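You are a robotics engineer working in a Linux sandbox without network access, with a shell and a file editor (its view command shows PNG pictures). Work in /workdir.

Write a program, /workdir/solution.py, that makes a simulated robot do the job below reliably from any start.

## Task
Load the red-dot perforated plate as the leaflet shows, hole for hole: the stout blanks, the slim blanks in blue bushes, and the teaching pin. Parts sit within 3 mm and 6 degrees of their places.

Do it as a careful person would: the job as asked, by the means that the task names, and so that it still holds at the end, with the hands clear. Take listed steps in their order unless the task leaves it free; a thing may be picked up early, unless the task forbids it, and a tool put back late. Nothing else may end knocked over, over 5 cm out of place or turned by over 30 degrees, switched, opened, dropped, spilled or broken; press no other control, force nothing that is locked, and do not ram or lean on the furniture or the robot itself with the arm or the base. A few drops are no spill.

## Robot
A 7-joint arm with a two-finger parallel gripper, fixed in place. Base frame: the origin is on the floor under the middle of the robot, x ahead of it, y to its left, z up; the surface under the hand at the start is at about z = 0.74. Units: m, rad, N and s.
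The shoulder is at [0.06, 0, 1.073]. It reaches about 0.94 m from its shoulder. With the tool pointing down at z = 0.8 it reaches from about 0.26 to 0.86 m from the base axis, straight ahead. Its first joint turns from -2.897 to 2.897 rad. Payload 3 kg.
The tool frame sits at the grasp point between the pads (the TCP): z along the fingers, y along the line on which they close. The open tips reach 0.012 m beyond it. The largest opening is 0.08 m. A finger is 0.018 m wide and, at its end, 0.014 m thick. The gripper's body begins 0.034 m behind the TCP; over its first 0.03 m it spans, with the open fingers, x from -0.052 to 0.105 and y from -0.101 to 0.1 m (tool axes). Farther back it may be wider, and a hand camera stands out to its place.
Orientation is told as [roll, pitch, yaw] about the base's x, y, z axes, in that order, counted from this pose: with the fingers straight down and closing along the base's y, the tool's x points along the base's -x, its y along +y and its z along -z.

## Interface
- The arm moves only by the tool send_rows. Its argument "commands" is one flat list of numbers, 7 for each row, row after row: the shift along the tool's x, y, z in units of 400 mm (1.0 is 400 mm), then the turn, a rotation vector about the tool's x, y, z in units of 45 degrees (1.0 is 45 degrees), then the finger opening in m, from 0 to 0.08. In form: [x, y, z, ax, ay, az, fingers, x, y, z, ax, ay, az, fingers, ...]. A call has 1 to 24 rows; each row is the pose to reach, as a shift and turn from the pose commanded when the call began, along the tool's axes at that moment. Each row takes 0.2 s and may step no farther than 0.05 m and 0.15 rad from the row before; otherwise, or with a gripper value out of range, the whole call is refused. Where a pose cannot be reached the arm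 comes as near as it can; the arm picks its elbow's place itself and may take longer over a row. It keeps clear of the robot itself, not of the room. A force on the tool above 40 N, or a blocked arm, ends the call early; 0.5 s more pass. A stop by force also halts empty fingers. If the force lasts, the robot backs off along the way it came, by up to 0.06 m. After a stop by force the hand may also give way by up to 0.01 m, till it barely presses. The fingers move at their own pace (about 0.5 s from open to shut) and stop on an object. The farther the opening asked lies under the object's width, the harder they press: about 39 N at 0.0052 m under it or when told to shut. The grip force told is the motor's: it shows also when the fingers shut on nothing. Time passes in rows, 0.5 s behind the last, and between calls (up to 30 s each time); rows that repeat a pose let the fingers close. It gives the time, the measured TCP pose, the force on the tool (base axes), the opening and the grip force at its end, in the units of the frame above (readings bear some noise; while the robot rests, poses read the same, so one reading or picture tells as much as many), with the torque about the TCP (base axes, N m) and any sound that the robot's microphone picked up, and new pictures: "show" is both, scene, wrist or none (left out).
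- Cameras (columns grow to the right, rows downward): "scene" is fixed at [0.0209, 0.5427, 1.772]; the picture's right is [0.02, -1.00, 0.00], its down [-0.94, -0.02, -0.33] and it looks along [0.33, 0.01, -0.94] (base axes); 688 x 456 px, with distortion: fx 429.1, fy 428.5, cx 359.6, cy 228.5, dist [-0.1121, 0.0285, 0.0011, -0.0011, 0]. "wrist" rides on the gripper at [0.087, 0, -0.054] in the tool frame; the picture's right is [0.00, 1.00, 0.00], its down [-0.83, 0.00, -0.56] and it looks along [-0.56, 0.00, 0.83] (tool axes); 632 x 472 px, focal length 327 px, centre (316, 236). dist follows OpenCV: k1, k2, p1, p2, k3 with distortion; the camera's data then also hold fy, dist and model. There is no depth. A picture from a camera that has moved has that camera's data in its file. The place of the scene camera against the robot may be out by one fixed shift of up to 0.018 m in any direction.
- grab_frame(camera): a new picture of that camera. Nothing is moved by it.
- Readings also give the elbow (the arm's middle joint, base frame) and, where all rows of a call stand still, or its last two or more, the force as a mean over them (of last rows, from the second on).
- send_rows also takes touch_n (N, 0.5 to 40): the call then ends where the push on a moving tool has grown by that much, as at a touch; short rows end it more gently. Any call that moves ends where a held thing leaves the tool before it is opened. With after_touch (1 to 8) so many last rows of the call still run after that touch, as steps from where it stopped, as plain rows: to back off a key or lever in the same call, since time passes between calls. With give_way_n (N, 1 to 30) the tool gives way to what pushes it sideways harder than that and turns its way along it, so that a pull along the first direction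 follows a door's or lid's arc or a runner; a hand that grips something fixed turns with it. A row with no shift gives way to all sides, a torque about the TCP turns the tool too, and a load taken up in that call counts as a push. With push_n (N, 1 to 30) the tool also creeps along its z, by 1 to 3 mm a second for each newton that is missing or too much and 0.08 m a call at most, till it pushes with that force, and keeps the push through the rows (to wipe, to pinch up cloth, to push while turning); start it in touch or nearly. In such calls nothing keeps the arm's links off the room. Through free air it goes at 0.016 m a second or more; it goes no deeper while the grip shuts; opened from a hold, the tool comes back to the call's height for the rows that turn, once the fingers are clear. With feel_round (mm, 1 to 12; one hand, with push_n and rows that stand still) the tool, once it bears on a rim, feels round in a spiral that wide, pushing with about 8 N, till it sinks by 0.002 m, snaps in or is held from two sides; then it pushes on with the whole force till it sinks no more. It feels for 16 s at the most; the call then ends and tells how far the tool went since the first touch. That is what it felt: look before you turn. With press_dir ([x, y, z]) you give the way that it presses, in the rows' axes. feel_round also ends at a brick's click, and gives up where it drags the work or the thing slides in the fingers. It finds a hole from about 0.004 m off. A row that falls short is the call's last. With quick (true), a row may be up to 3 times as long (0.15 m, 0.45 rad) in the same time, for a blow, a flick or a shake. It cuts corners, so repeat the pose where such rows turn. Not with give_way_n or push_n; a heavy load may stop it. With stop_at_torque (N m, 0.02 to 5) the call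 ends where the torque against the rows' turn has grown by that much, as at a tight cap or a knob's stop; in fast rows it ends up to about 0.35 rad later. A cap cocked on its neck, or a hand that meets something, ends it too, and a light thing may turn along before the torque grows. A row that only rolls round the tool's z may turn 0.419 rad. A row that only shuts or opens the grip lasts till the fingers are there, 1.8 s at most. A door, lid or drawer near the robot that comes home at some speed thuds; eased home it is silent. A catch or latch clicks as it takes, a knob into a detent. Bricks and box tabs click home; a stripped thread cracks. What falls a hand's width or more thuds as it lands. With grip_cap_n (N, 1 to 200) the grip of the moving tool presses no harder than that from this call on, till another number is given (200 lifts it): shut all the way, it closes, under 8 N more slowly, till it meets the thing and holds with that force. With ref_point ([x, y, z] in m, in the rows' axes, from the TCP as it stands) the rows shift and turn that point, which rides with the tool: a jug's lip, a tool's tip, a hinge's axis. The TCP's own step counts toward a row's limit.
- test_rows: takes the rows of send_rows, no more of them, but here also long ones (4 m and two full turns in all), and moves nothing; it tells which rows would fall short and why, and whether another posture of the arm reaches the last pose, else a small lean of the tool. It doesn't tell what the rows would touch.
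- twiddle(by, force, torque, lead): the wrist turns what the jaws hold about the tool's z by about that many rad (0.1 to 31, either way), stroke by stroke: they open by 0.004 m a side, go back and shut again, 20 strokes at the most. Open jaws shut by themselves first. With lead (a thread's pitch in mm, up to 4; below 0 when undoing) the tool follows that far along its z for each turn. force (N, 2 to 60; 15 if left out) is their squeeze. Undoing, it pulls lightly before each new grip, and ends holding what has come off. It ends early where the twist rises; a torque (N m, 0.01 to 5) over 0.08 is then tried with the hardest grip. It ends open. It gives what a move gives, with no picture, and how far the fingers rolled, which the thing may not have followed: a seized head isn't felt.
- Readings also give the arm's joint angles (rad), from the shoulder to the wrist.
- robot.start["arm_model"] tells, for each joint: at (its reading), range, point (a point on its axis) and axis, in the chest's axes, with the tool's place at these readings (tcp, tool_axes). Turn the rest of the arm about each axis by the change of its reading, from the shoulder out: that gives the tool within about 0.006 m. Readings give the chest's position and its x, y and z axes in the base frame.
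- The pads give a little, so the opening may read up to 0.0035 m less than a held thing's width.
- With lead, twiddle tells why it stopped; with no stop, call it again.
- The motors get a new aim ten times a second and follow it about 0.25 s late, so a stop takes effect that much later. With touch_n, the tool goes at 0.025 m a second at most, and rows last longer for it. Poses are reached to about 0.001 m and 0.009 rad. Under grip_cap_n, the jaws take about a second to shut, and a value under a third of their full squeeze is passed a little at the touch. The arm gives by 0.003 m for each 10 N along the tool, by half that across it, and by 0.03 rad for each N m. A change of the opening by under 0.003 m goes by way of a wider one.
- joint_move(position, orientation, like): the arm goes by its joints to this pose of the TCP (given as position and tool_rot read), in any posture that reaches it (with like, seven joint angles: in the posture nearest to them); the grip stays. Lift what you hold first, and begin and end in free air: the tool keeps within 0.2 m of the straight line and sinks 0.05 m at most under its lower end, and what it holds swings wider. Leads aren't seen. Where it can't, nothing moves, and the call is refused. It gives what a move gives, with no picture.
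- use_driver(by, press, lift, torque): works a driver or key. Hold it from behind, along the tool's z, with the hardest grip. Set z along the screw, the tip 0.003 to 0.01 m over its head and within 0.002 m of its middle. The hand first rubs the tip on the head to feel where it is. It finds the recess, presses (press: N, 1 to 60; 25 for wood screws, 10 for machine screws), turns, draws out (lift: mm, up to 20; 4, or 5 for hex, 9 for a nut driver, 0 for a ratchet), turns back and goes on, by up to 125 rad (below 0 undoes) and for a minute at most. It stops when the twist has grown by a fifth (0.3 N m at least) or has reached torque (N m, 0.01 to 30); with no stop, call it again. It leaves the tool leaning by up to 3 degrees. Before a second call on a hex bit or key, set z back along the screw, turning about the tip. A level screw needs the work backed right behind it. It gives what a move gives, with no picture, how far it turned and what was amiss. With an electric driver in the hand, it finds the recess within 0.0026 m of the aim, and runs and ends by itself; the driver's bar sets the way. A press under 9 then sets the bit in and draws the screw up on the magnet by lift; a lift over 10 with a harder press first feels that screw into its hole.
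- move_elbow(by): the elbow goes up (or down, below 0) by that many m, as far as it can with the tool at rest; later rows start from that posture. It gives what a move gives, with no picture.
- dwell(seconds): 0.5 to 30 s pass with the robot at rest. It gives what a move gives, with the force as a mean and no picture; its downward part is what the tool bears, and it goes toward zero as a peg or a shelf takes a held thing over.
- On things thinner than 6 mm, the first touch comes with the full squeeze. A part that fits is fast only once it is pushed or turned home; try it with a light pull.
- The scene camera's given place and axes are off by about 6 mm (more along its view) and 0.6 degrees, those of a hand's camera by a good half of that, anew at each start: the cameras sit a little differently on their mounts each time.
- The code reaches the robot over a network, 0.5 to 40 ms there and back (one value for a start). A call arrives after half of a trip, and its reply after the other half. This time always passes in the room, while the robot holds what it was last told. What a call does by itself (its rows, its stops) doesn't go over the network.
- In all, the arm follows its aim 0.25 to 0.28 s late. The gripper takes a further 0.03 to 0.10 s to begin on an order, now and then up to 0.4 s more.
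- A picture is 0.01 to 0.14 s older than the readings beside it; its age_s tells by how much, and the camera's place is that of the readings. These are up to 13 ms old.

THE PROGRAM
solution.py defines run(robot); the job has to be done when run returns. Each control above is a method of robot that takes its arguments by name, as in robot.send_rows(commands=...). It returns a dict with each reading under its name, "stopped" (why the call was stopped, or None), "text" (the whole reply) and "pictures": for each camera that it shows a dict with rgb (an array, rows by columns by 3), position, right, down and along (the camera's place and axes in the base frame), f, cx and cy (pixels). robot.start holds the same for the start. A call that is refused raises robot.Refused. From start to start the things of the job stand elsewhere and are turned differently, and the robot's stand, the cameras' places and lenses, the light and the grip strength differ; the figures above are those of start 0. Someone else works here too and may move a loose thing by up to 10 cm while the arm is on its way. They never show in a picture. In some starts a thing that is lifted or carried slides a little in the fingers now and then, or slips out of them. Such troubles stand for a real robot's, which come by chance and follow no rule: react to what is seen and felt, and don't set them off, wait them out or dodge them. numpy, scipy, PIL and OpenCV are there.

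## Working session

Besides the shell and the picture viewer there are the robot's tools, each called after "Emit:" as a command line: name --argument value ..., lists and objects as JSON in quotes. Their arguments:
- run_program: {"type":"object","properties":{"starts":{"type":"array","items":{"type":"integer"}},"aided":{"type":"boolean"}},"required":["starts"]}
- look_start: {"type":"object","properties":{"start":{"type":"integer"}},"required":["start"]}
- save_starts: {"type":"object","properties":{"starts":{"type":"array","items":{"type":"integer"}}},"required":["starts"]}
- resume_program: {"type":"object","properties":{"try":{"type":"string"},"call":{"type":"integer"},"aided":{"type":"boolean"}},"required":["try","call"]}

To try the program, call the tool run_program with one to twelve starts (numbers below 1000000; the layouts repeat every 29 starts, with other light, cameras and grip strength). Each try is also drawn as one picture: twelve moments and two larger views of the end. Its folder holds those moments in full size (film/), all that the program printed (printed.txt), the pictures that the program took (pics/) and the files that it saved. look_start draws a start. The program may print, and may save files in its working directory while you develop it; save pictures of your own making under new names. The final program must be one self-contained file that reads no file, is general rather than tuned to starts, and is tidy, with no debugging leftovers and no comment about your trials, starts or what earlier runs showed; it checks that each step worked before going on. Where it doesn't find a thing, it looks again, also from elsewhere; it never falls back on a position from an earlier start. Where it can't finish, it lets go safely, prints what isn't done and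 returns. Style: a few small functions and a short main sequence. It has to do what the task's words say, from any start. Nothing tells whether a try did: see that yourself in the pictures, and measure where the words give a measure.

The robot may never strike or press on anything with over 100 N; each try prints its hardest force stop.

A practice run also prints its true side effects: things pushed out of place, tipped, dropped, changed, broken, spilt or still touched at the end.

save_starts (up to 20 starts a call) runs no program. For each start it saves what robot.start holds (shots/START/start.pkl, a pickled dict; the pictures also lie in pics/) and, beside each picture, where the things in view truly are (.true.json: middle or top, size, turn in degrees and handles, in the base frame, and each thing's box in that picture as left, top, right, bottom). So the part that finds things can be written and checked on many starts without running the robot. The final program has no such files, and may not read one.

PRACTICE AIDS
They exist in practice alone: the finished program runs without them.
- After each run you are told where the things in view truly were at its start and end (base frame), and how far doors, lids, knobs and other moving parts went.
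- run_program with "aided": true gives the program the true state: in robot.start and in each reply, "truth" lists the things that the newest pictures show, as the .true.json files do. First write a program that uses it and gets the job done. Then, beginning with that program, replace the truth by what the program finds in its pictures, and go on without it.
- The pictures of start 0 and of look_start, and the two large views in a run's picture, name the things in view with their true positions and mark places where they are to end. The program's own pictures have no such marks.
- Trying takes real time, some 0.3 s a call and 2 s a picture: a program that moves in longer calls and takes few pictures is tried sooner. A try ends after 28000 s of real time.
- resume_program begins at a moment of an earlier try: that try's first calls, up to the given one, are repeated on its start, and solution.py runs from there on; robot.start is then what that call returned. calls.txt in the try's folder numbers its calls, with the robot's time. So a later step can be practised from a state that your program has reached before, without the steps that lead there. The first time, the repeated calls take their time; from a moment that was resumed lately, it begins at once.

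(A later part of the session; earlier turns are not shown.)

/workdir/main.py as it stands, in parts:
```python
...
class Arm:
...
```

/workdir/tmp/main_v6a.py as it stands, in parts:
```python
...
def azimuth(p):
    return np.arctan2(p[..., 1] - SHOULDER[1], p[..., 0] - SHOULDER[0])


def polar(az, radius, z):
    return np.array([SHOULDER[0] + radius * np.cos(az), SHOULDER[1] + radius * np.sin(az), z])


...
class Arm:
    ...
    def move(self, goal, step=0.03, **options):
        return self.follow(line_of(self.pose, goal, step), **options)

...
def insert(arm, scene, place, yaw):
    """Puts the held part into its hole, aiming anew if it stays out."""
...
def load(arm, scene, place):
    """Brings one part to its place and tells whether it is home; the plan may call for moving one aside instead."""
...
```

```bash
cd /workdir; sed -n 760,1152p main.py
```

```text
                           if lean == usual.lean or part.kind == 'bush']
    for down in np.array([0, 0.15, 0.3] if part.fallen else [0]) * usual.length:
        for way in (replace(end, reach_down=down) for end in either_end(part)):
            picks, toll = grasps(way, reliefs, scene.misses(part), SKEWS), 2 + 2 * (down > 0)
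            if direct and down == 0:
                cost, pick, place = cheapest(picks, homes)
                best = min(best, cost)
                yield cost, way, pick, place, seat
            for yaw, lean, settled in rests:
                if least(picks) + toll + 3 < best:
                    goal = at_rest(way, scene, yaw, lean)
                    cost, pick, place = cheapest(picks, grasps(goal, reliefs))
                    cost += toll + cheapest(grasps(at_rest(part, scene, yaw, settled), reliefs), homes)[0]
                    best = min(best, cost)
                    yield cost, way, pick, place, goal


def shoves(scene, part):
    """Ways to push a fallen part lengthwise into the open with shut fingers. They have no goal."""
    usual, reliefs, all_things = PARTS[part.kind], surroundings(scene, part), surroundings(scene, None)
    choices = yaws_for(part, np.pi / 2), np.linspace(-0.6, 0.6, 5), np.linspace(-0.01, 0.01, 9), (0.02, 0.03)
    yaw, pitch, aside, back = (values.ravel() for values in np.meshgrid(*choices))
    for end, veer in product((0, 1), (-0.15, 0, 0.15)):
        ahead, left, _ = turned(part.heading + end * np.pi + veer).T
        contacts = grasp_pose(replace(part, reach_down=usual.grip - end * usual.length), yaw, pitch)
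        contacts[:, :3] += np.outer(aside, left)
        bite = np.einsum('ni,nij->nj', part.along(end * usual.length) - contacts[:, :3], tool_axes(contacts))
        graze = 2000 * np.linalg.norm((abs(bite) - [0.009, 0.015, 0.012]).clip(0), axis=1)
        starts = contacts - np.outer(back, np.r_[ahead, 0, 0])
        cost = np.where(graze < 3, strain(starts, scene.misses(part)) + crowding(starts, 0, all_things), np.inf)
        for far in np.arange(0.01, 0.22, 0.015):
            moved, ends = part.moved(np.r_[far * ahead, 0, 0, 0]), contacts + np.r_[(far - 0.01) * ahead, 0, 0]
            free = cost < TOUCH
            if not free.any() or (moved.core[:, 2] < reliefs[0.001](moved.core)).any():
                break
            cost[free] = np.maximum(cost[free], strain(ends[free]) + crowding(ends[free], 0, reliefs))
            best, then = (cost + graze).argmin(), min(least(grasps(way, reliefs)) for way in either_end(moved))
            yield 6 + 20 * far + cost[best] + graze[best] + 1.5 * then, part, starts[best], ends[best], None


def best_way(scene, part, seat, direct=True):
    cost, *way = min(ways(scene, part, seat, direct), key=lambda w: w[0], default=[np.inf])
    cost += 5 * len(scene.misses(part))
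    if cost > TOUCH and part.fallen:
        cost, *way = min([(cost, *way), *shoves(scene, part)], key=lambda w: w[0])
    return cost + 50 * max(0.55 - part.score, 0), part, *way


def next_place(scene):
    """Of the step at hand, the hole on the far side from its parts, so that none passes over one that is home."""
    places = [place for place in scene.empty if place[0] == scene.empty[0][0]]
    side = sum((part.at - scene.plate.at for part in scene.loose if part.kind == places[0][0]), 0 * UP)
    return min(places, key=lambda place: side @ scene.seat(*place).at)


def plan(scene, seat):
    """The part to take next and its way. One that the steps before its own would shut in is moved aside first."""
    distance = {part: np.linalg.norm((part.middle - scene.plate.at)[:2]) for part in scene.loose}
    best = 3 * TOUCH, None
    for part in sorted(scene.loose, key=distance.get):
        turn = [kind for kind, _ in scene.plan].index(part.kind)
        if part.kind == seat.kind and best[0] > 3:
            cost, *way = best_way(scene, part, seat)
            best = min(best, (cost - 10 * (distance[part] < 0.11), *way), key=lambda b: b[0])
        elif turn > len(scene.filled) and distance[part] < 0.22:
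            later = surroundings(replace(scene, filled=scene.plan[:turn]), part)
            if least(grasps(part, later)) > TOUCH:
                cost, *way = best_way(scene, part, scene.seat(*scene.plan[turn]), direct=False)
                if cost < TOUCH:
                    return way
    if best[1] is None:
        raise Mishap(f'no {seat.kind} is in sight and within reach')
    return best[1:]


# ---------------------------------------------------------------- the arm

class Arm:
    def __init__(self, robot):
        self.robot, self.reading = robot, robot.start
        self.opening, self.yaw = 0.08, robot.start['tool_rot'][2]
        self.mount, self.gain = np.zeros(6), np.ones(3, np.float32) / LEVELS
        self.held = None  # the part in the fingers, in the tool's frame

    @property
    def tcp(self):
        return np.array(self.reading['position'])

    @property
    def axes(self):
        return Rotation.from_euler('xyz', self.reading['tool_rot']).as_matrix() @ TOOL_DOWN

    @property
    def pose(self):
        a = self.axes
        return np.r_[self.tcp, self.yaw + wrap(np.arctan2(-a[0, 1], a[1, 1]) - self.yaw), np.arctan2(a[2, 0], -a[2, 2])]

    @property
    def part(self):
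        return Body(self.held.kind, self.tcp + self.axes @ self.held.at, self.axes @ self.held.axes)

    def hold(self, part):
        self.held = Body(part.kind, (part.at - self.tcp) @ self.axes, self.axes.T @ part.axes)

    def follow(self, poses, **options):
        """Goes through the poses and comes to rest; tells whether nothing stopped it."""
        for start in range(0, len(poses), 21):
            rows = poses[np.minimum(np.arange(start, min(start + 21, len(poses)) + 2), min(start + 21, len(poses)) - 1)]
            shifts = (rows[:, :3] - self.tcp) @ self.axes / 0.4
            turns = Rotation.from_matrix(self.axes.T @ tool_axes(rows)).as_rotvec()
            commands = np.c_[shifts, turns * (abs(turns).max() > 0.007) / (np.pi / 4), np.full(len(rows), self.opening)]
            try:
                self.reading = self.robot.send_rows(commands=commands.ravel().tolist(), **options)
            except self.robot.Refused:
                return False
            self.yaw = rows[-1, 3]
            if self.held and self.reading['opening'] < 0.5 * PARTS[self.held.kind].width:
                kind, self.held = self.held.kind, None
                raise Mishap(f'the {kind} is not in the fingers')
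            if self.reading['stopped'] or np.linalg.norm(self.tcp - rows[-1, :3]) > 0.012:
                return False
        return True

    def move(self, goal, step=0.03, **options):
        return self.follow(line_of(self.pose, goal, step), **options)

    def shift(self, by, step=0.03, **options):
        return self.move(self.pose + np.r_[by, 0, 0], step, **options)

    def settle(self, goal, point=np.zeros(3)):
        """Brings the tool to the pose, exactly so at one point of its frame; tells whether it met nothing."""
        for _ in range(5):
            miss = goal[:3] + tool_axes(goal) @ point - self.tcp - self.axes @ point
            if abs(goal - self.pose)[3:].max() > 0.012:
                self.move(goal, 0.008)
            elif np.linalg.norm(miss * [1, 1, 0.5]) > 0.0006:
                self.shift(miss, 0.008)
            if self.reading['force'][2] > 5:
                return False
        return True

    def set_fingers(self, opening):
        self.opening = opening
        self.follow(np.tile(self.pose, (3, 1)))

    def look(self):
        return View(self.robot.grab_frame(camera='wrist')['pictures']['wrist'], self)


def drawn_in(poses, reach):
    """The poses, moved toward the robot as far as it takes to keep the wrist within that reach."""
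    for _ in range(3):
        poses[:, :2] -= unit(poses[:, :2] - SHOULDER[:2]) * (arm_line(poses)[1] - reach).clip(0)[:, None]
    return poses


def line_of(start, goal, step=0.03):
    """Poses along the straight way, but with the arm no more stretched than need be."""
    way, spans = goal - start, arm_line(np.array([start, goal]))[1]
    n = int(max(np.linalg.norm(way[:3]) / step, np.linalg.norm(way[3:]) / 0.11)) + 1
    share = np.linspace(0, 1, n + 1)[1:]
    return drawn_in(start + way * share[:, None], np.interp(share, [0, 1], spans).clip(0.69, REACH + 0.002))


def travel(arm, scene, goal):
    """Goes up and across to above the goal, no lower than it, with room under the hand for its load to slide."""
    start, across = arm.pose, line_of(arm.pose, goal, 0.01)
    load = [arm.held.place(piece[::4]) for piece in SHAPES[arm.held.kind]] if arm.held else []
    points = carried(across, np.concatenate([HAND[::3], *fingers(arm.reading['opening']), *load]))
    line = arm_line(across)[0]
    lift = np.maximum((scene.relief(0.015)(points) + HOVER - points[..., 2]).max(1),
                      (scene.relief(0.05)(line) + 0.075 - line[..., 2]).max(1))
    z = max((across[:, 2] + lift).max(), start[2], goal[2])
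    over_start, over_goal = drawn_in(np.array([np.r_[p[:2], z, p[3:]] for p in (start, goal)]), REACH)
    if not arm.follow(np.r_[line_of(start, over_start), [over_start], line_of(over_start, over_goal)]):
        raise Mishap('the way is blocked')


def raised(pose, by):
    return pose + np.r_[0, 0, by, 0, 0]


# ---------------------------------------------------------------- the job

TURNS = (0, 0, 0.7, -0.7, 1.2, 0.3, -1.1)  # for the looks round, as long as they bring no more parts home


def view_from(arm, pose):
    if not arm.move(pose, 0.04):
        raise Mishap('the way to a viewpoint is blocked')
    return arm.look()


def view_of(arm, point, distance, yaw, pitch, aside=0.0):
    pose = np.r_[point, azimuth(point) + yaw, pitch]
    pose[:3] -= tool_axes(pose) @ (CAMERA_AT + distance * CAMERA_ALONG + [0, aside, 0])
    return view_from(arm, drawn_in(pose[None], 0.7)[0])


def seek_plate(arm):
    start = azimuth(arm.tcp)
    for az in np.array([0, 0.6, -0.6, 1.2, -1.2]) + start / 2:
        plate = find_plate(view_from(arm, np.r_[polar(az, 0.47, 1.1), az, 0.1]))
        if plate.score > 0.7:
            return plate
    raise Mishap('the plate is not in sight')


def look_round(arm, scene, turn):
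    """Notes what stands where. With a turn, it also looks farther afield and with the hand turned by that much."""
    plate = scene.plate or seek_plate(arm)
    views = [view_of(arm, plate.at, 0.25, *way) for way in
             ((-1.4, 0.45, 0.05), (-0.7, -0.05, -0.05), (0.8, 0.0, 0.05), (1.6, 0.45, -0.05), (2.6, 0.2, 0))]
    rings = [(0.5, 0, 0.3, np.linspace(0.6, -0.6, 4)), (0.65, 0, 0.2, np.linspace(-0.6, 0.6, 5))]
    if turn:
        rings += [(0.58, turn, 0.25, np.linspace(0.7, -0.7, 5)), (0.4, 0, 0.35, np.linspace(-0.9, 0.9, 4))]
    for radius, yaw, pitch, sweep in rings:
        views += [view_from(arm, np.r_[polar(az, radius, 1.05), az + yaw, pitch]) for az in azimuth(plate.at) + sweep]
    scene.plate = None
    scene.plate = calibrate(arm, views, plate)
    panel = find_panel(views, scene.plate)
    scene.leaflet = replace(panel, kind='leaflet')
    if not scene.plan:
        views += [view_of(arm, panel.place(-PANEL_SCALE * RED_DOT), 0.33, yaw, 0.0) for yaw in (0.4, -0.2)]
        scene.plan = read_plan(views, panel)
    scene.first_views = scene.first_views or views
    for view in scene.first_views:
        view.remount(arm.mount)
    find_things(views, scene)


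def pick(arm, scene, part, pose):
    """Takes the part, checking from above and from close by that it is still there."""
    arm.opening, views = opening_for(part, pose[3]), []
    travel(arm, scene, raised(pose, 0.11))
    for height, care in ((0.11, {}), (0.04, {'touch_n': 8})):
        if not arm.move(raised(pose, height), 0.02, **care):
            raise Mishap(f'the hand met something above the {part.kind}')
        views.append(arm.look())
        views[-1].hide_behind(scene.fixtures)
        if len(outline(views[-1], part)[0]) > 25 and refit(part, views[-1:]).score < 0.3:
            raise Mishap(f'the {part.kind} is no longer where it was')
        part = refit(part, views)
        pose = grasp_pose(part, pose[3], pose[4])
    arm.settle(raised(pose, 0.04))
    if not (arm.move(raised(pose, 0.004), 0.005, touch_n=5) and arm.settle(pose)):
        raise Mishap(f'the hand met something on its way to the {part.kind}')
    arm.set_fingers(0.0)
    if abs(arm.reading['opening'] - PARTS[part.kind].width) > 0.003:
        raise Mishap(f'the fingers did not close on the {part.kind}')
    grip, y = part.grip, arm.axes[:, 1]
    axis = unit(part.axes[:, 2] - y * (y @ part.axes[:, 2]))
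    foot = part.along(grip) - y * (y @ (part.along(grip) - arm.tcp)) - grip * axis
    arm.hold(Body(part.kind, foot, np.c_[np.cross(y, axis), y, axis]))
    if not arm.shift(0.035 * UP, 0.008):
        raise Mishap(f'the {part.kind} does not come free')


def see_held(arm, view):
    """Follows the part in the fingers, where it may have slid or swung."""
    (x, y, z), axis = arm.axes.T, arm.part.axes[:, 2]
    swing = np.r_[np.cross(y, arm.part.at - arm.tcp), y]
    slack = np.c_[np.r_[x, 0, 0, 0] * 0.0005, np.r_[y, 0, 0, 0] * 0.0005, np.r_[z, 0, 0, 0] * 0.002, swing * 0.003]
    slides = [0 * UP] + [way * d for way in (-UP, z, axis, -axis) for d in np.arange(0.003, 0.028, 0.003)]
    fits = [fit(arm.part.moved(np.r_[slide, 0, 0, 0]), [view], slack, (5, 4, 3, 3)) for slide in slides]
    arm.hold(max(fits, key=lambda part: part.score - 0.3 * np.linalg.norm(part.at - arm.part.at) ** 0.5))


def pose_for(arm, goal, yaw):
    """The tool's pose that brings the held part's foot to the goal's and gives it the goal's lean."""
    def lean(axis):
        return np.arctan2(axis[0], axis[2])

    pose = np.r_[goal.at, yaw, wrap(lean(goal.axes[:, 2] @ turned(yaw)) - lean(TOOL_DOWN @ arm.held.axes[:, 2]))]
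    pose[:3] -= tool_axes(pose) @ arm.held.at
    return pose


def over(arm, seat, yaw, height):
    """The tool's pose that holds the part's foot so high over the mouth of its hole."""
    return raised(pose_for(arm, seat, yaw), seat.floor - seat.at[2] + height)


def lower_in(arm, seat, yaw, spiral):
    """Lowers the part into the hole, feeling round by so many mm if it meets the rim; tells whether it is in."""
    if arm.move(over(arm, seat, yaw, 0.005), 0.005, touch_n=6):
        arm.settle(over(arm, seat, yaw, 0.004), arm.held.at)
    home = pose_for(arm, seat, yaw)
    arm.shift((max(home[2], lowest(seat, home[4])) - arm.tcp[2]) * UP, 0.003, touch_n=8)
    if arm.part.at[2] > seat.floor - 0.009:
        arm.follow(np.tile(arm.pose, (2, 1)), push_n=6, feel_round=spiral, press_dir=(-UP @ arm.axes).tolist())
    return arm.part.at[2] < seat.floor - 0.009


def insert(arm, scene, place, yaw):
    """Puts the held part into its hole, aiming anew if it stays out."""
    travel(arm, scene, over(arm, scene.seat(*place), yaw, HOVER))
    for spiral in (2, 2, 4, 5):
        arm.move(over(arm, scene.seat(*place), yaw, HOVER), 0.02)
        view = arm.look()
        see_held(arm, view)
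        see_plate(scene, view)
        if lower_in(arm, scene.seat(*place), yaw, spiral):
            return
        arm.shift(0.015 * UP, 0.008)
    raise Mishap(f'the {place[0]} does not go into its hole')


def let_go(arm):
    arm.held = None
    if arm.opening == 0:
        arm.set_fingers(min(arm.reading['opening'] + GAP, 0.08))
    arm.shift(0.05 * UP, 0.012)


def set_down(arm, scene, goal, yaw):
    travel(arm, scene, raised(pose_for(arm, goal, yaw), HOVER))
    see_held(arm, arm.look())
    arm.move(raised(pose_for(arm, goal, yaw), HOVER), 0.02)
    arm.move(raised(pose_for(arm, goal, yaw), 0.006), 0.005, touch_n=3)
    arm.move(raised(pose_for(arm, goal, yaw), -0.006), 0.002, touch_n=3)
    let_go(arm)


def shove(arm, scene, start, end):
    arm.opening = 0.001
    travel(arm, scene, raised(start, 0.04))
    if not (arm.move(raised(start, 0.04), 0.02, touch_n=8) and arm.settle(raised(start, 0.04))
            and arm.move(raised(start, 0.004), 0.005, touch_n=5) and arm.settle(start) and arm.move(end, 0.005, touch_n=5)):
        raise Mishap('the hand met something while it pushed a part into the open')


def load(arm, scene, place):
    """Brings one part to its place and tells whether it is home; the plan may call for moving one aside instead."""
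    seat = scene.seat(*place)
    part, way, pick_pose, place_pose, goal = plan(scene, seat)
    scene.missed.append((part, pick_pose))
    if goal is None:
        shove(arm, scene, pick_pose, place_pose)
        return False
    pick(arm, scene, way, pick_pose)
    scene.missed.pop()
    scene.loose.remove(part)
    if goal is not seat:
        set_down(arm, scene, goal, place_pose[3])
        return False
    insert(arm, scene, place, place_pose[3])
    let_go(arm)
    view = arm.look()
    see_plate(scene, view)
    if not is_home(scene.seat(*place), [view]):
        raise Mishap(f'the {seat.kind} is not home')
    scene.filled.append(place)
    return True


def get_clear(arm, scene):
    """Sets down what is still in the fingers, on the free spot or else on what is under it, and takes the hand up."""
    if arm.held:
        yaw = azimuth(scene.spot) + 1.2
        goals = [at_rest(arm.held, scene, yaw, lean) for lean in (0, np.pi / 2, -np.pi / 2)]
        try:
            set_down(arm, scene, min(goals, key=lambda g: abs(pose_for(arm, g, yaw)[4])), yaw)
        except Mishap:
            drop, arm.held = (arm.tcp[2] - scene.bench if arm.held else 0), None
            arm.shift(-drop * UP, 0.004, touch_n=3)
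    let_go(arm)
    arm.move(np.r_[arm.tcp[:2], 1.05, arm.pose[3:]])
    arm.opening = 0.08


def report(scene):
    for kind, hole in scene.empty:
        print(f'Not done: no {kind} is home in row {hole // 7 + 1}, column {hole % 7 + 1} from the red dot.')
    if not scene.empty:
        print('The plate is loaded.' if scene.plan else 'Not done: the plate or its leaflet could not be read.')


def run(robot):
    arm, scene = Arm(robot), Scene()
    setbacks = most = 0
    while setbacks < len(TURNS):
        try:
            look_round(arm, scene, TURNS[setbacks])
            if not scene.empty:
                break
            while scene.empty and load(arm, scene, next_place(scene)):
                pass
        except Mishap as mishap:
            print(f'Looking again: {mishap}.')
        get_clear(arm, scene)
        setbacks, most = (0, len(scene.filled)) if len(scene.filled) > most else (setbacks + 1, most)
    report(scene)
```

```bash
cd /workdir; ls runs/030_start4 runs/030_start4/pics | head -30; cat stub.py; cat dev.py; cat calls.py; cat stage.py; cat stage.json
```

```text
runs/030_start4:
calls.txt
film
film.png
log.pkl
pics
printed.txt
solution.py
trace.txt

runs/030_start4/pics:
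000_scene.json
000_scene.png
000_wrist.json
000_wrist.png
002_wrist.json
002_wrist.png
005_wrist.json
005_wrist.png
007_wrist.json
007_wrist.png
010_wrist.json
010_wrist.png
012_wrist.json
012_wrist.png
015_wrist.json
015_wrist.png
017_wrist.json
017_wrist.png
020_wrist.json
import sys; sys.path.insert(0,'/workdir')
import importlib,main,dev
def run(robot):
    importlib.reload(main); importlib.reload(dev); dev.run(main,robot)
"""development harness: logs calls, traces functions, allows replay"""
import pickle,time,sys,copy,numpy as np,cv2
np.set_printoptions(precision=4,suppress=True,linewidth=200)
class Rec:
    def __init__(s,robot,log): s._r=robot; s.start=robot.start; s.Refused=robot.Refused; s.log=log; log.append(('start',{},pack(robot.start)))
    def __getattr__(s,n):
        f=getattr(s._r,n)
        def g(**k):
            r=f(**k); s.log.append((n,k,pack(r)))
            if r.get('stopped'): say('   stop@%d'%(len(s.log)-1),r['stopped'][:90],r.get('force'))
            return r
        return g
def pack(r):
    r=dict(r); r['pictures']={k:dict(p,rgb=cv2.imencode('.png',p['rgb'])[1]) for k,p in r.get('pictures',{}).items() if k=='wrist'}; return r
def unpack(r):
    r=dict(r); r['pictures']={k:dict(p,rgb=cv2.imdecode(p['rgb'],1)) for k,p in r['pictures'].items()}; return r
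class End(BaseException): pass
class Play:
    class Refused(Exception): pass
    def __init__(s,path): s.log=pickle.load(open(path,'rb')); s.start=unpack(s.log[0][2]); s.i=0
    def __getattr__(s,n):
        def g(**k):
            s.i+=1
            if s.i>=len(s.log) or s.log[s.i][0]!=n: raise End(s.i)
            r=s.log[s.i][2]
            if r.get('stopped'): say('   stop@%d'%s.i,r['stopped'][:90],r.get('force'))
            return unpack(r)
        return g
OUT=[None]; COUNT=[lambda:0]
def say(*a): print(*a,file=OUT[0] or sys.stdout,flush=True)
def B(b): return '%s(%.4f %.4f %.4f ax %.2f %.2f %.2f s%.2f)'%(b.kind,*b.at,*b.axes[:,2],b.score)
def trace(m):
    def wrap(name,show):
        f=getattr(m,name,None)
        if f is None: return
        def g(*a,**k):
            t=time.process_time(); pre=copy.copy(a[0].held) if hasattr(a[0],'held') else None
            r=f(*a,**k); s=show(r,pre,*a)
            if s: say('[%d %.1fs]'%(COUNT[0](),time.process_time()-t),name,s)
            return r
        setattr(m,name,g)
    wrap('calibrate',lambda r,p,arm,v,*a:'%s %s mount %s'%(B(r),np.degrees(np.arctan2(r.axes[1,0],r.axes[0,0])).round(2),arm.mount))
    wrap('find_panel',lambda r,p,*a:B(r))
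    wrap('find_things',lambda r,p,v,s,*a:'seats %d empty %d spot %s\n    '%(len(s.plan),len(s.empty),s.spot)+'\n    '.join(B(b) for b in s.holders+s.loose))
    H=lambda h:'%s %.1f'%((h.at*1000).round(2),np.degrees(np.arctan2(h.axes[0,2],-h.axes[2,2])))
    wrap('pick',lambda r,p,arm,*a:'held %s open %s grip %s'%(H(arm.held),arm.reading['opening'],arm.reading['gripper_force']))
    wrap('see_held',lambda r,p,arm,*a:'%s slid %.1f best %s'%(H(arm.held),1000*np.linalg.norm(arm.held.at-p.at),np.round([last[-19].score,max(b.score for b in last[-18:])],2)))
    wrap('see_plate',lambda r,p,s,v:'%s %.2f holes %d'%(s.plate.at,np.degrees(np.arctan2(s.plate.axes[1,0],s.plate.axes[0,0])),holes[0]))
    wrap('lower_in',lambda r,p,arm,seat,*a:'%s foot-seat %s force %s'%(r,((arm.part.at-seat.at)*1000).round(2),arm.reading['force']))
    wrap('read_plan',lambda r,p,*a:' '.join('%s%d'%(k[:2],h) for k,h in r))
    h0=m.hole_centres; holes=[0]
    def hc(*a): r=h0(*a); holes[0]=len(r); return r
    m.hole_centres=hc
    f0=m.fit; last=[]
    def fit(*a,**k): last.append(f0(*a,**k)); del last[:-30]; return last[-1]
    m.fit=fit
    wrap('is_home',lambda r,p,seat,v:'%s %s %s'%(seat.kind,r,np.round([b.score for b in last[-4:]],2)) if r or last[-4].score>0.25 or len(v)<3 else '')
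    w0=m.ways; costs=[]
    def ways(*a):
        r=list(w0(*a)); costs.append(round(float(min(w[0] for w in r)),1)); return r
    m.ways=ways
    wrap('plan',lambda r,p,s,seat,*a:(' '.join(['%s%s'%(B(r[1]),' down %.3f'%r[1].reach_down if r[1].reach_down else ''),str(costs),'pick',str(r[2]),'place',str(r[3]),'seat' if r[4] is seat else 'SHOVE)' if r[4] is None else B(r[4])]),costs.clear())[0])
    i0=m.Mishap.__init__
    def init(s,*a): say('[%d] MISHAP'%COUNT[0](),*a); Exception.__init__(s,*a)
    m.Mishap.__init__=init
def run(m,robot):
    log=[]; OUT[0]=open('trace.txt','w'); COUNT[0]=lambda:len(log)-1; trace(m)
    try: m.run(Rec(robot,log))
    finally: pickle.dump(log,open('log.pkl','wb')); OUT[0].close()
def replay(m,path):
    p=Play(path); COUNT[0]=lambda:p.i; trace(m)
    try: m.run(p)
    except End as e: say('replay ends',e)
if __name__=='__main__':
    import main; replay(main,sys.argv[1]+'/log.pkl')
import pickle,sys,numpy as np
L=pickle.load(open(sys.argv[1]+'/log.pkl','rb'))
for rg in sys.argv[2:]:
  a,b=map(int,rg.split('-'))
  for i in range(a,min(b+1,len(L))):
    n,k,r=L[i]
    if n=='grab_frame': print(i,'pic',r['pictures']['wrist'].get('age_s')); continue
    print(i,n[:4],len(k.get('commands',[]))//7,k.get('touch_n',''),'t%.1f'%r['time'],r['position'],r['tool_rot'],r['force'],r['opening'],r['gripper_force'],r.get('sound',''),'STOP' if r.get('stopped') else '')
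"""development only: stages a trouble with the program's own moves, then lets the real main sequence go on"""
import sys; sys.path.insert(0,'/workdir')
import numpy as np, main as m, dev, json
from scipy.spatial.transform import Rotation as R
class Cut(Exception): pass
def put(arm,scene,kind,u,v,lean=0.0,yaw=0.0,push=None):
    """sets a part down at (u,v) of the plate"""
    spot=scene.spot; scene.spot=scene.plate.place(np.array([u,v,-m.RIM]))
    pyaw=np.arctan2(scene.plate.axes[1,0],scene.plate.axes[0,0]); opts=[]
    for part,yaw in [(p,y) for p in scene.loose if p.kind==kind for y in (yaw,yaw+np.pi)]:
        Rl=m.surroundings(scene,part); goal=m.at_rest(part,scene,pyaw+yaw,lean)
        opts.append((*m.cheapest(m.grasps(part,Rl),m.grasps(goal,Rl)),part,goal))
    cost,pk,pl,part,goal=min(opts,key=lambda o:o[0]); dev.say('put',kind,cost)
    if pk is None: scene.spot=spot; return
    m.pick(arm,scene,part,pk); scene.loose.remove(part); m.set_down(arm,scene,goal,pl[3]); scene.spot=spot
    if push:
        d=scene.plate.axes@np.r_[push,0]; n=m.unit(d); y=np.arctan2(n[1],n[0]); az=m.azimuth(goal.middle); y=az+(y-az+0.8)%np.pi-0.8
        c=np.r_[goal.middle[:2],scene.bench+0.0135]; r=m.PARTS[kind].width/2+0.009
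        Rl=m.surroundings(scene,None); O=[np.array([np.r_[c-n*(r+0.012),yy,0],np.r_[c-n*r+d*0.7,yy,0],np.r_[c-n*r+d,yy,0]]) for yy in (y,y+np.pi,y-np.pi) if -1.7<yy-az<3.3]
        P=min(O,key=lambda P:m.crowding(P[:2],0,Rl).max()); dev.say('push',m.crowding(P,0,Rl))
        try: m.shove(arm,scene,P[0],P[2])
        except m.Mishap: pass
        arm.shift(-0.004*n,0.004); arm.shift(0.06*m.UP)
def job(robot):
    arm, scene = m.Arm(robot), m.Scene()
    m.look_round(arm, scene, 0)
    for a in CFG[min(CFG,key=lambda k:np.linalg.norm(np.array(k.split(),float)-scene.plate.at[:2]))]: put(arm,scene,*a)
    m.get_clear(arm,scene)
    m.Arm=lambda r:arm; m.Scene=lambda:scene
    REAL[0](robot)
REAL=[None]; CFG=json.load(open('/workdir/stage.json'))
def run(robot):
    import importlib; importlib.reload(m); importlib.reload(dev)
    REAL[0]=m.run; m.run=job; dev.run(m,robot)
{"0.655 -0.065": [["stout", 0, -0.205, 1.5708, 0, [0, 0.103]], ["slim", -0.158, -0.06, 1.5708, 1.5708, [0.034, 0]], ["slim", 0.228, -0.255, 1.5708, -0.196, [0.0167, 0.0844]]], "0.655 0.085": [["bush", 0.05, -0.21, 1.42, 0, [0, 0.104]], ["pin", 0.2216, -0.127, 1.5708, -0.385, [0.0357, 0.088]]]}
```

```bash
cd /workdir; python - <<'E'
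import pickle,glob
s=pickle.load(open(sorted(glob.glob('shots/*/start.pkl'))[0],'rb'))
for k,v in s.items():
    print(k, type(v), (str(v)[:1500] if k!='pictures' else ''))
E
```

```text
stopped <class 'NoneType'> None
text <class 'str'> time: 0.0
position: [-0.083, 0.478, 1.0702]
tool_rot: [0.0, 0.0, 0.0]
force: [-0.3, -1.4, -0.5]
moment: [0.01, 0.04, -0.01]
opening: 0.08
gripper_force: 0.1
joint angles: [0.731, -0.305, 1.065, 2.225, 0.302, 1.087, 1.632]
elbow: [-0.0286, 0.0182, 1.3868]
chest position: [0.0001, -0.0001, 1.073]
chest axes: [[1.0, 0.0, 0.0], [0.0, 1.0, 0.0], [0.0, 0.0, 1.0]]
time <class 'float'> 0.0
position <class 'list'> [-0.083, 0.478, 1.0702]
tool_rot <class 'list'> [0.0, 0.0, 0.0]
force <class 'list'> [-0.3, -1.4, -0.5]
moment <class 'list'> [0.01, 0.04, -0.01]
opening <class 'float'> 0.08
gripper_force <class 'float'> 0.1
joint angles <class 'list'> [0.731, -0.305, 1.065, 2.225, 0.302, 1.087, 1.632]
elbow <class 'list'> [-0.0286, 0.0182, 1.3868]
chest position <class 'list'> [0.0001, -0.0001, 1.073]
chest axes <class 'list'> [[1.0, 0.0, 0.0], [0.0, 1.0, 0.0], [0.0, 0.0, 1.0]]
pictures <class 'dict'> 
arm_model <class 'dict'> {'at': [0.73112, -0.30543, 1.0643, 2.22599, 0.30177, 1.08664, 1.63101], 'range': [[-2.86234, 2.86234], [-1.72788, 1.72788], [-2.86234, 2.86234], [0.10472, 3.03687], [-2.86234, 2.86234], [-0.57596, 3.12414], [-3.64774, 2.07694]], 'point': [[0.06, 0.0, 0.0], [0.06, 0.0, 0.0], [-0.0107, -0.0634, 0.3014], [-0.0305, 0.0157, 0.3134], [-0.0777, 0.3901, 0.2044], [-0.0777, 0.3901, 0.2044], [-0.083, 0.478, 0.0974]], 'axis': [[0.0, 0.0, 1.0], [-0.6677, 0.7444, 0.0], [-0.2239, -0.2008, 0.9537], [-0.9448, -0.1957, -0.263], [-0.0535, 0.8835, -0.4654], [-0.9982, -0.0603, 0.0001], [-0.0001, 0.0001, -1.0]], 'slides': [False, False, False, False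, False, False, False], 'tcp': [-0.083, 0.478, -0.0026], 'tool_axes': [[-1.0, -0.0001, 0.0001], [-0.0001, 1.0, 0.0001], [-0.0001, 0.0001, -1.0]]}
```

```bash
cd /workdir; cat > posture.py <<'E'
import pickle,sys,numpy as np,glob
for d in sys.argv[1:]:
    try: L=pickle.load(open(d+'/log.pkl','rb'))
    except Exception as e: continue
    J=np.array([r['joint angles'] for n,k,r in L if 'joint angles' in r]); E=np.array([r['elbow'] for n,k,r in L if 'elbow' in r]); P=np.array([r['position'] for n,k,r in L if 'elbow' in r])
    az=np.arctan2(P[:,1],P[:,0]-0.06)
    print(d,len(J),'j1',J[:,0].min().round(2),J[:,0].max().round(2),'j2',J[:,1].min().round(2),J[:,1].max().round(2),'j3',J[:,2].min().round(2),J[:,2].max().round(2),'j5',J[:,4].min().round(2),J[:,4].max().round(2),'j6',J[:,5].min().round(2),J[:,5].max().round(2),'j7',J[:,6].min().round(2),J[:,6].max().round(2),'elbow z',E[:,2].min().round(3))
E
python posture.py runs/02[3-9]_start* runs/030_start*; python - <<'E'
import pickle,numpy as np
np.set_printoptions(precision=2,suppress=True,linewidth=200)
L=pickle.load(open('/workdir/runs/030_start4/log.pkl','rb'))
for i,(n,k,r) in enumerate(L):
    if n=='send_rows' and i%6==0 and i<330: print(i,np.array(r['position']),np.array(r['tool_rot']),np.array(r['joint angles']),np.array(r['elbow']))
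E
```

```text
runs/023_start28 328 j1 -0.7 0.22 j2 -0.37 1.13 j3 -0.17 0.62 j5 -0.76 0.5 j6 0.23 1.46 j7 -2.32 0.98 elbow z 1.132
runs/024_start13 258 j1 0.41 1.37 j2 -0.58 1.17 j3 -0.44 0.45 j5 -0.61 0.64 j6 0.24 1.45 j7 -2.44 1.16 elbow z 1.122
runs/024_start22 261 j1 -1.72 -0.75 j2 -0.23 1.12 j3 -0.05 0.98 j5 -0.8 0.39 j6 0.28 1.48 j7 -2.17 1.05 elbow z 1.137
runs/024_start23 281 j1 -0.59 0.47 j2 -0.32 0.99 j3 -0.23 0.54 j5 -0.64 0.51 j6 0.25 1.45 j7 -2.77 0.93 elbow z 1.181
runs/024_start25 284 j1 -0.61 0.38 j2 -0.26 1.25 j3 -0.37 0.33 j5 -0.58 0.58 j6 0.29 1.44 j7 -2.42 0.89 elbow z 1.096
runs/024_start26 262 j1 -0.26 0.69 j2 -0.33 1.09 j3 -0.4 0.54 j5 -0.65 0.53 j6 0.15 1.44 j7 -2.37 0.95 elbow z 1.147
runs/024_start27 270 j1 0.34 1.29 j2 -0.31 1.14 j3 -0.44 0.44 j5 -0.6 0.66 j6 0.28 1.46 j7 -2.44 1.23 elbow z 1.131
runs/024_start3 266 j1 -0.74 0.37 j2 -0.38 1.36 j3 -0.16 0.66 j5 -0.65 1.29 j6 0.21 1.45 j7 -2.36 0.94 elbow z 1.064
runs/024_start9 327 j1 -0.58 0.78 j2 -0.4 1.31 j3 -0.86 0.72 j5 -0.69 1.18 j6 0.12 1.47 j7 -2.48 0.97 elbow z 1.076
runs/025_start0 373 j1 0.08 1.53 j2 -0.3 1.19 j3 -0.4 1.06 j5 -2.02 0.52 j6 0.02 1.58 j7 -2.34 1.63 elbow z 1.116
runs/025_start1 244 j1 -0.78 0.97 j2 -0.5 1.1 j3 -0.06 1.25 j5 -0.98 0.36 j6 0.79 1.6 j7 -2.22 1.26 elbow z 1.153
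runs/025_start11 555 j1 -0.78 1.15 j2 -0.5 1.6 j3 -0.16 1.26 j5 -1.77 0.51 j6 -0.2 1.98 j7 -2.8 1.51 elbow z 1.01
runs/026_start11 34 j1 0.3 1.15 j2 -0.2 0.92 j3 -0.14 0.52 j5 -0.61 0.51 j6 -0.4 1.52 j7 -2.32 1.51 elbow z 1.201
runs/026_start4 132 j1 -0.26 1.58 j2 -0.48 1.24 j3 -1.24 0.44 j5 -1.4 0.64 j6 -0.26 1.46 j7 -2.48 2.09 elbow z 1.105
runs/028_start11 145 j1 -0.45 1.32 j2 -0.2 1.11 j3 -0.28 0.93 j5 -0.62 0.85 j6 -0.45 1.78 j7 -2.56 1.51 elbow z 1.167
runs/028_start4 144 j1 -0.66 0.81 j2 -0.48 1.2 j3 -0.8 0.68 j5 -0.52 2.11 j6 -0.57 1.46 j7 -2.75 0.98 elbow z 1.108
runs/029_start4 18 j1 -0.27 0.54 j2 -0.48 0.67 j3 -0.8 0.08 j5 -0.52 0.65 j6 0.59 1.46 j7 -2.48 0.82 elbow z 1.275
runs/029_start7 37 j1 -0.89 0.42 j2 -0.38 0.73 j3 -0.11 0.55 j5 -2.34 1.79 j6 0.14 1.46 j7 -2.46 0.94 elbow z 1.26
runs/030_start4 178 j1 -2.86 1.58 j2 -1.38 1.31 j3 -1.24 2.36 j5 -2.56 1.4 j6 -0.45 1.95 j7 -3.28 2.09 elbow z 1.128
runs/030_start7 411 j1 -1.84 1.35 j2 -0.38 1.47 j3 -1.07 1.76 j5 -2.45 0.9 j6 -0.45 2.1 j7 -2.33 2.07 elbow z 1.067
36 [0.62 0.24 0.94] [-0.   -0.87 -0.24] [ 1.57  0.62 -1.24  2.24 -1.2   0.04  2.04] [0.14 0.2  1.32]
42 [0.62 0.24 0.83] [-0.   -0.87 -0.24] [ 1.56  1.09 -1.16  2.25 -0.64 -0.26  1.86] [0.14 0.29 1.19]
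54 [ 0.42 -0.06  0.81] [0.   0.   0.01] [-0.85  0.18  0.56  2.79 -0.46  0.22  0.15] [ 0.17 -0.07  1.37]
60 [ 0.5  -0.07  0.75] [-0.  0. -0.] [-0.62  0.49  0.34  2.48 -0.69  0.25  0.36] [ 0.25 -0.1   1.32]
72 [ 0.54 -0.39  0.81] [ 0.01 -0.87 -0.13] [-1.81  1.31  1.25  2.15  0.86 -0.45 -2.15] [ 0.06 -0.32  1.13]
78 [0.57 0.09 0.76] [ 0.    0.7  -3.14] [-0.7   0.75  0.75  2.31 -2.56  0.58 -0.9 ] [ 0.29 -0.12  1.26]
84 [0.59 0.12 0.76] [0.   0.   1.57] [-0.54  0.77  0.69  2.11 -0.93  0.59 -0.74] [ 0.31 -0.09  1.25]
90 [ 0.55 -0.35  0.92] [ 0.   -0.96  1.24] [-1.72  1.1   1.14  1.67 -0.07  1.28 -1.89] [ 0.09 -0.31  1.19]
96 [ 0.55 -0.35  0.81] [ 0.   -0.96  1.24] [-1.63  1.24  1.    1.62 -0.13  1.18 -1.98] [ 0.11 -0.31  1.13]
102 [ 0.41 -0.27  0.78] [-0.    0.6   1.37] [-1.28  0.47  0.69  2.5  -1.66  0.82 -0.52] [ 0.16 -0.18  1.33]
108 [ 0.38 -0.29  0.79] [-0.   0.  -0.2] [-1.55  0.39  0.67  2.57 -0.77  0.35  0.01] [ 0.11 -0.18  1.34]
114 [ 0.38 -0.29  0.75] [-0.   0.  -0.2] [-1.4   0.51  0.49  2.51 -0.94  0.29  0.14] [ 0.14 -0.21  1.31]
120 [ 0.61 -0.09  0.94] [-0.    0.45 -1.51] [-2.4  -0.58  2.    2.02  0.97  1.31  0.64] [0.26 0.08 1.32]
126 [ 0.61 -0.04  0.94] [-0.    0.45  1.5 ] [-2.06 -0.43  2.05  2.19 -0.1   0.79 -1.4 ] [0.2  0.11 1.34]
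132 [0.56 0.05 1.05] [0.   0.3  0.09] [-1.7  -0.42  1.65  1.99  0.36  1.45 -0.3 ] [0.16 0.12 1.36]
138 [ 0.52 -0.4   1.05] [-0.01  0.23 -0.71] [-2.85 -1.03  1.61  1.55  0.9   1.74 -0.55] [ 0.34 -0.    1.24]
162 [ 0.61 -0.08  0.94] [ 0.01  0.45 -1.51] [-2.23 -1.15  1.6   1.98  1.41  1.78  0.49] [0.3  0.18 1.2 ]
168 [ 0.61 -0.04  0.94] [0.   0.45 1.49] [-1.77 -1.38  1.57  2.1   1.02  1.22 -2.13] [0.2  0.29 1.14]
174 [0.56 0.04 1.05] [0.   0.3  0.09] [-1.8  -1.26  1.31  1.92  0.98  1.92 -0.78] [0.21 0.27 1.19]
180 [ 0.53 -0.4   1.05] [-0.    0.22 -0.71] [-2.86 -1.04  1.6   1.54  0.92  1.75 -0.54] [ 0.34 -0.01  1.23]
204 [ 0.61 -0.09  0.94] [ 0.    0.45 -1.51] [-2.23 -1.12  1.62  1.98  1.38  1.76  0.49] [0.3  0.17 1.21]
210 [ 0.61 -0.04  0.94] [0.   0.45 1.5 ] [-1.77 -1.36  1.59  2.11  1.01  1.19 -2.12] [0.2  0.29 1.14]
216 [0.56 0.04 1.05] [0.   0.3  0.09] [-1.8  -1.25  1.33  1.92  0.97  1.9  -0.77] [0.2  0.27 1.19]
222 [ 0.52 -0.4   1.05] [-0.01  0.22 -0.71] [-2.85 -1.01  1.62  1.55  0.89  1.73 -0.54] [ 0.34 -0.    1.24]
246 [ 0.6  -0.09  0.94] [ 0.    0.45 -1.51] [-2.22 -1.12  1.6   1.99  1.38  1.76  0.49] [0.3  0.17 1.21]
252 [ 0.61 -0.04  0.94] [0.01 0.46 1.49] [-1.77 -1.36  1.59  2.1   1.01  1.2  -2.12] [0.21 0.29 1.14]
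258 [0.56 0.05 1.05] [0.   0.29 0.1 ] [-1.79 -1.24  1.32  1.92  0.97  1.9  -0.78] [0.2  0.27 1.19]
264 [ 0.53 -0.4   1.05] [-0.    0.22 -0.71] [-2.86 -1.    1.63  1.55  0.89  1.72 -0.53] [ 0.34 -0.01  1.24]
```

```bash
cd /workdir; cat ed.py; cat > solution.py <<'E'
import sys; sys.path.insert(0,'/workdir')
import numpy as np, main as m
def show(r): print({k:r[k] for k in ('time','position','tool_rot','joint angles','elbow','stopped')})
def run(robot):
    arm=m.Arm(robot); show(arm.reading)
    az=float(m.azimuth(arm.tcp))
    print(arm.move(np.r_[m.polar(az,0.5,1.1),az,0])); show(arm.reading)
    try:
        r=robot.joint_move(position=m.polar(az,0.5,1.1).tolist(),orientation=[0,0,az],like=[az,0,0,2,0,1.2,0]); show(r); print(r['text'])
        arm.reading=r; arm.yaw=az
    except robot.Refused as e: print('refused',e)
    for a in (-0.6,0.6): print(arm.move(np.r_[m.polar(az+a,0.65,1.05),az+a,0.2])); show(arm.reading)
E
python -m py_compile solution.py; python calls.py runs/030_start4 52-61 98-116 168-176
```

```text
class F:
    def __init__(s,p='main.py'): s.p=p; s.s=open(p).read()
    def rep(s,a,b):
        assert s.s.count(a)==1,(s.s.count(a),a)
        s.s=s.s.replace(a,b)
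    def cut(s,a,b,new):
        i=s.s.index(a); j=s.s.index(b,i) if b else len(s.s)
        s.s=s.s[:i]+new+s.s[j:]
    def save(s): open(s.p,'w').write(s.s)
52 send 5  t115.5 [0.4509, -0.0294, 0.7553] [0.0, 0.695, 1.569] [-0.2, -0.3, -1.5] 0.0216 0.1  
53 send 7  t117.4 [0.4516, -0.0303, 0.8048] [0.0, 0.695, 1.569] [-0.5, 0.5, 0.8] 0.0216 0.3  
54 send 20  t122.2 [0.4216, -0.0648, 0.8051] [0.0, 0.0, 0.007] [-0.1, -0.3, -0.4] 0.0 17.3  
55 send 3 8 t123.6 [0.4218, -0.0661, 0.7937] [0.0, 0.0, -0.002] [0.2, 0.0, -0.2] 0.0 16.8  
56 send 3  t124.8 [0.422, -0.065, 0.7925] [0.0, 0.0, -0.002] [0.4, -0.3, 0.5] 0.0 17.2  
57 send 10 5 t127.3 [0.4221, -0.0657, 0.7575] [0.0, 0.0, -0.002] [0.4, -0.4, 0.5] 0.0 16.6  
58 send 3  t128.4 [0.422, -0.0656, 0.7523] [0.0, 0.0, -0.002] [-0.2, 0.6, 1.7] 0.0 17.5  
59 send 23 5 t132.7 [0.5058, -0.0653, 0.7523] [-0.002, 0.0, -0.002] [-0.5, 0.1, 1.6] 0.0 0.1  STOP
60 send 3  t133.8 [0.5023, -0.0657, 0.7522] [-0.002, 0.0, -0.004] [-0.2, 0.0, 0.4] 0.0 0.1  
61 send 5  t135.3 [0.501, -0.0656, 0.8113] [-0.002, 0.0, -0.004] [0.7, -1.4, -0.8] 0.0 0.1  
98 send 5  t217.4 [0.5525, -0.3514, 0.8098] [0.004, -0.96, 1.236] [-0.2, -0.3, -0.9] 0.0073 22.2  
99 send 7  t219.3 [0.5521, -0.3525, 0.8444] [0.004, -0.96, 1.236] [0.4, -0.8, 0.1] 0.0073 21.8  
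100 send 19  t223.7 [0.4035, -0.2699, 0.8675] [-0.002, 0.605, 1.374] [0.6, 0.5, -0.5] 0.0073 21.6  
101 pic 0.025
102 send 7  t226.1 [0.406, -0.2695, 0.7803] [-0.002, 0.605, 1.374] [-0.4, 0.0, -0.7] 0.0073 21.6  
103 send 8 3 t228.2 [0.4056, -0.2698, 0.7554] [-0.002, 0.605, 1.372] [0.0, 0.2, -0.4] 0.0073 21.9  STOP
104 send 9 3 t229.1 [0.4056, -0.2698, 0.7553] [-0.002, 0.605, 1.372] [-0.2, -0.2, 0.9] 0.0073 22.3  STOP
105 send 5  t230.6 [0.4056, -0.2698, 0.7553] [-0.002, 0.605, 1.372] [-0.2, -0.1, 0.0] 0.0156 0.1  
106 send 7  t232.6 [0.4064, -0.2695, 0.8049] [-0.002, 0.605, 1.372] [1.0, 1.0, 0.1] 0.0156 0.0  
107 send 20  t237.2 [0.3757, -0.289, 0.8054] [-0.002, 0.0, -0.197] [0.3, 0.9, 0.4] 0.0 14.6  
108 send 3 8 t238.6 [0.3751, -0.2882, 0.7933] [-0.002, 0.002, -0.197] [-0.5, -0.5, -0.3] 0.0 15.7  
109 send 3  t239.7 [0.3751, -0.2882, 0.7934] [-0.002, 0.002, -0.197] [0.1, -0.2, -0.3] 0.0 14.9  
110 send 3  t240.8 [0.376, -0.2884, 0.7923] [-0.002, 0.002, -0.197] [0.1, -1.3, 0.1] 0.0 15.5  
111 send 10 5 t243.4 [0.3758, -0.2894, 0.756] [-0.002, 0.002, -0.197] [-0.4, -0.8, 0.7] 0.0 15.4  
112 send 3  t244.5 [0.375, -0.2889, 0.7543] [-0.002, 0.002, -0.197] [-0.8, 0.7, 0.1] 0.0 15.2  
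113 send 3  t245.6 [0.3751, -0.2889, 0.7531] [-0.002, 0.002, -0.197] [0.2, -0.8, -0.1] 0.0 16.1  
114 send 3  t246.6 [0.3755, -0.2886, 0.7523] [-0.002, 0.002, -0.195] [-0.3, 0.1, -0.2] 0.0 0.1  STOP
115 send 22 5 t247.5 [0.3777, -0.2884, 0.7523] [-0.002, 0.002, -0.197] [-0.4, 0.6, 2.1] 0.0 0.5  STOP
116 send 3  t248.7 [0.3744, -0.2881, 0.7523] [-0.002, 0.002, -0.197] [-0.6, 0.1, 0.3] 0.0 0.0  
168 send 11  t325.4 [0.6072, -0.0425, 0.9424] [0.002, 0.449, 1.49] [-0.6, 0.3, 0.3] 0.0797 0.1  
169 pic 0.027
170 send 12  t328.4 [0.6728, -0.0797, 0.9378] [-0.002, 0.202, 2.49] [-0.4, 0.4, 0.2] 0.0797 0.1  
171 pic 0.045
172 send 21  t333.2 [0.5007, 0.236, 1.0502] [0.003, 0.302, 0.493] [-1.2, -0.8, -0.8] 0.0797 0.0  
173 pic 0.018
174 send 7  t335.1 [0.5566, 0.0434, 1.0523] [0.0, 0.3, 0.089] [0.0, 0.5, -0.4] 0.0797 0.1  
175 pic 0.018
176 send 7  t337.1 [0.5384, -0.1537, 1.052] [0.002, 0.302, -0.304] [1.0, -0.5, -0.6] 0.0797 0.0  
```

Emit:
resume_program --try "030_start4" --call 174

```text
start 4: the program ran to its end; ended at 336 s after 5 calls; force stops 1, the hardest at 40 N; side effects: none; picture: runs/031_start4/film.png
truly, at the start (base frame, m): stout carbide blank middle [0.622, 0.242, 0.796], turned 120.0 degrees; stout carbide blank middle [0.644, 0.204, 0.796], turned 120.0 degrees; stout carbide blank middle [0.665, 0.165, 0.796], turned 120.0 degrees; teaching pin middle [0.791, 0.118, 0.781], turned 115.0 degrees; reducing bush middle [0.654, -0.261, 0.756], turned -149.0 degrees; slim carbide blank middle [0.571, -0.261, 0.786], turned 79.0 degrees; reducing bush middle [0.768, -0.211, 0.756], turned 145.0 degrees; slim carbide blank middle [0.562, -0.304, 0.786], turned 79.0 degrees; reducing bush middle [0.725, -0.252, 0.756], turned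 -92.0 degrees; slim carbide blank middle [0.554, -0.347, 0.786], turned 79.0 degrees; reducing bush middle [0.736, -0.305, 0.756], turned -37.0 degrees; slim carbide blank middle [0.545, -0.391, 0.786], turned 79.0 degrees; wide blank holder middle [0.532, -0.321, 0.755], turned -101.0 degrees
truly, at the end (base frame, m): stout carbide blank middle [0.447, -0.064, 0.747], turned 180.0 degrees; stout carbide blank middle [0.644, 0.204, 0.796], turned 120.0 degrees; stout carbide blank middle [0.665, 0.165, 0.796], turned 120.0 degrees; teaching pin middle [0.791, 0.118, 0.781], turned 115.0 degrees; reducing bush middle [0.654, -0.261, 0.756], turned -149.0 degrees; slim carbide blank middle [0.571, -0.261, 0.786], turned 79.0 degrees; reducing bush middle [0.768, -0.211, 0.756], turned 145.0 degrees; slim carbide blank middle [0.562, -0.304, 0.786], turned 79.0 degrees; reducing bush middle [0.725, -0.252, 0.756], turned -92.0 degrees; slim carbide blank middle [0.554, -0.347, 0.786], turned 79.0 degrees; reducing bush middle [0.736, -0.305, 0.756], turned -37.0 degrees; slim carbide blank middle [0.545, -0.391, 0.786], turned 79.0 degrees; red-dot perforated plate middle [0.655, -0.065, 0.767], turned -90.0 degrees; leaflet middle [0.917, -0.14, 0.873], turned -96.0 degrees; wide blank holder middle [0.532, -0.321, 0.755], turned -101.0 degrees; narrow blank holder middle [0.633, 0.223, 0.755], turned -60.0 degrees
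{'time': 322.6, 'position': [0.3765, -0.3043, 1.2486], 'tool_rot': [-0.909, 0.529, 1.229], 'joint angles': [0.082, -1.093, -0.73, 2.635, -1.321, 0.649, -1.368], 'elbow': [-0.1877, -0.0767, 1.2752], 'stopped': None}
False
{'time': 322.6, 'position': [0.3765, -0.3043, 1.2486], 'tool_rot': [-0.909, 0.529, 1.229], 'joint angles': [0.082, -1.093, -0.73, 2.635, -1.321, 0.649, -1.368], 'elbow': [-0.1877, -0.0767, 1.2752], 'stopped': None}
{'time': 325.2, 'position': [0.4205, -0.3464, 1.0994], 'tool_rot': [0.003, -0.003, -0.77], 'joint angles': [-0.78, -0.166, 0.014, 2.183, 0.005, 1.121, 0.0], 'elbow': [0.079, -0.0181, 1.3981], 'stopped': None}
time: 325.2
position: [0.4205, -0.3464, 1.0994]
tool_rot: [0.003, -0.003, -0.77]
force: [-0.1, -0.7, 0.5]
moment: [0.01, 0.02, 0.0]
opening: 0.08
gripper_force: 0.1
joint angles: [-0.78, -0.166, 0.014, 2.183, 0.005, 1.121, 0.0]
elbow: [0.079, -0.0181, 1.3981]
chest position: [-0.0003, -0.0001, 1.0732]
chest axes: [[1.0, 0.0, 0.0], [0.0, 1.0, 0.0], [0.0, 0.0, 1.0]]
stops so far: 1, the hardest at 40 N
True
{'time': 328.7, 'position': [0.1938, -0.635, 1.0509], 'tool_rot': [-0.002, 0.201, -1.363], 'joint angles': [-1.122, 0.476, -0.307, 1.445, 0.129, 1.442, -0.077], 'elbow': [0.1304, -0.2052, 1.3185], 'stopped': None}
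True
{'time': 335.5, 'position': [0.7002, -0.1055, 1.0508], 'tool_rot': [-0.004, 0.201, -0.164], 'joint angles': [-0.38, 0.475, 0.279, 1.443, -0.12, 1.443, 0.073], 'elbow': [0.2676, -0.0595, 1.3178], 'stopped': None}
```

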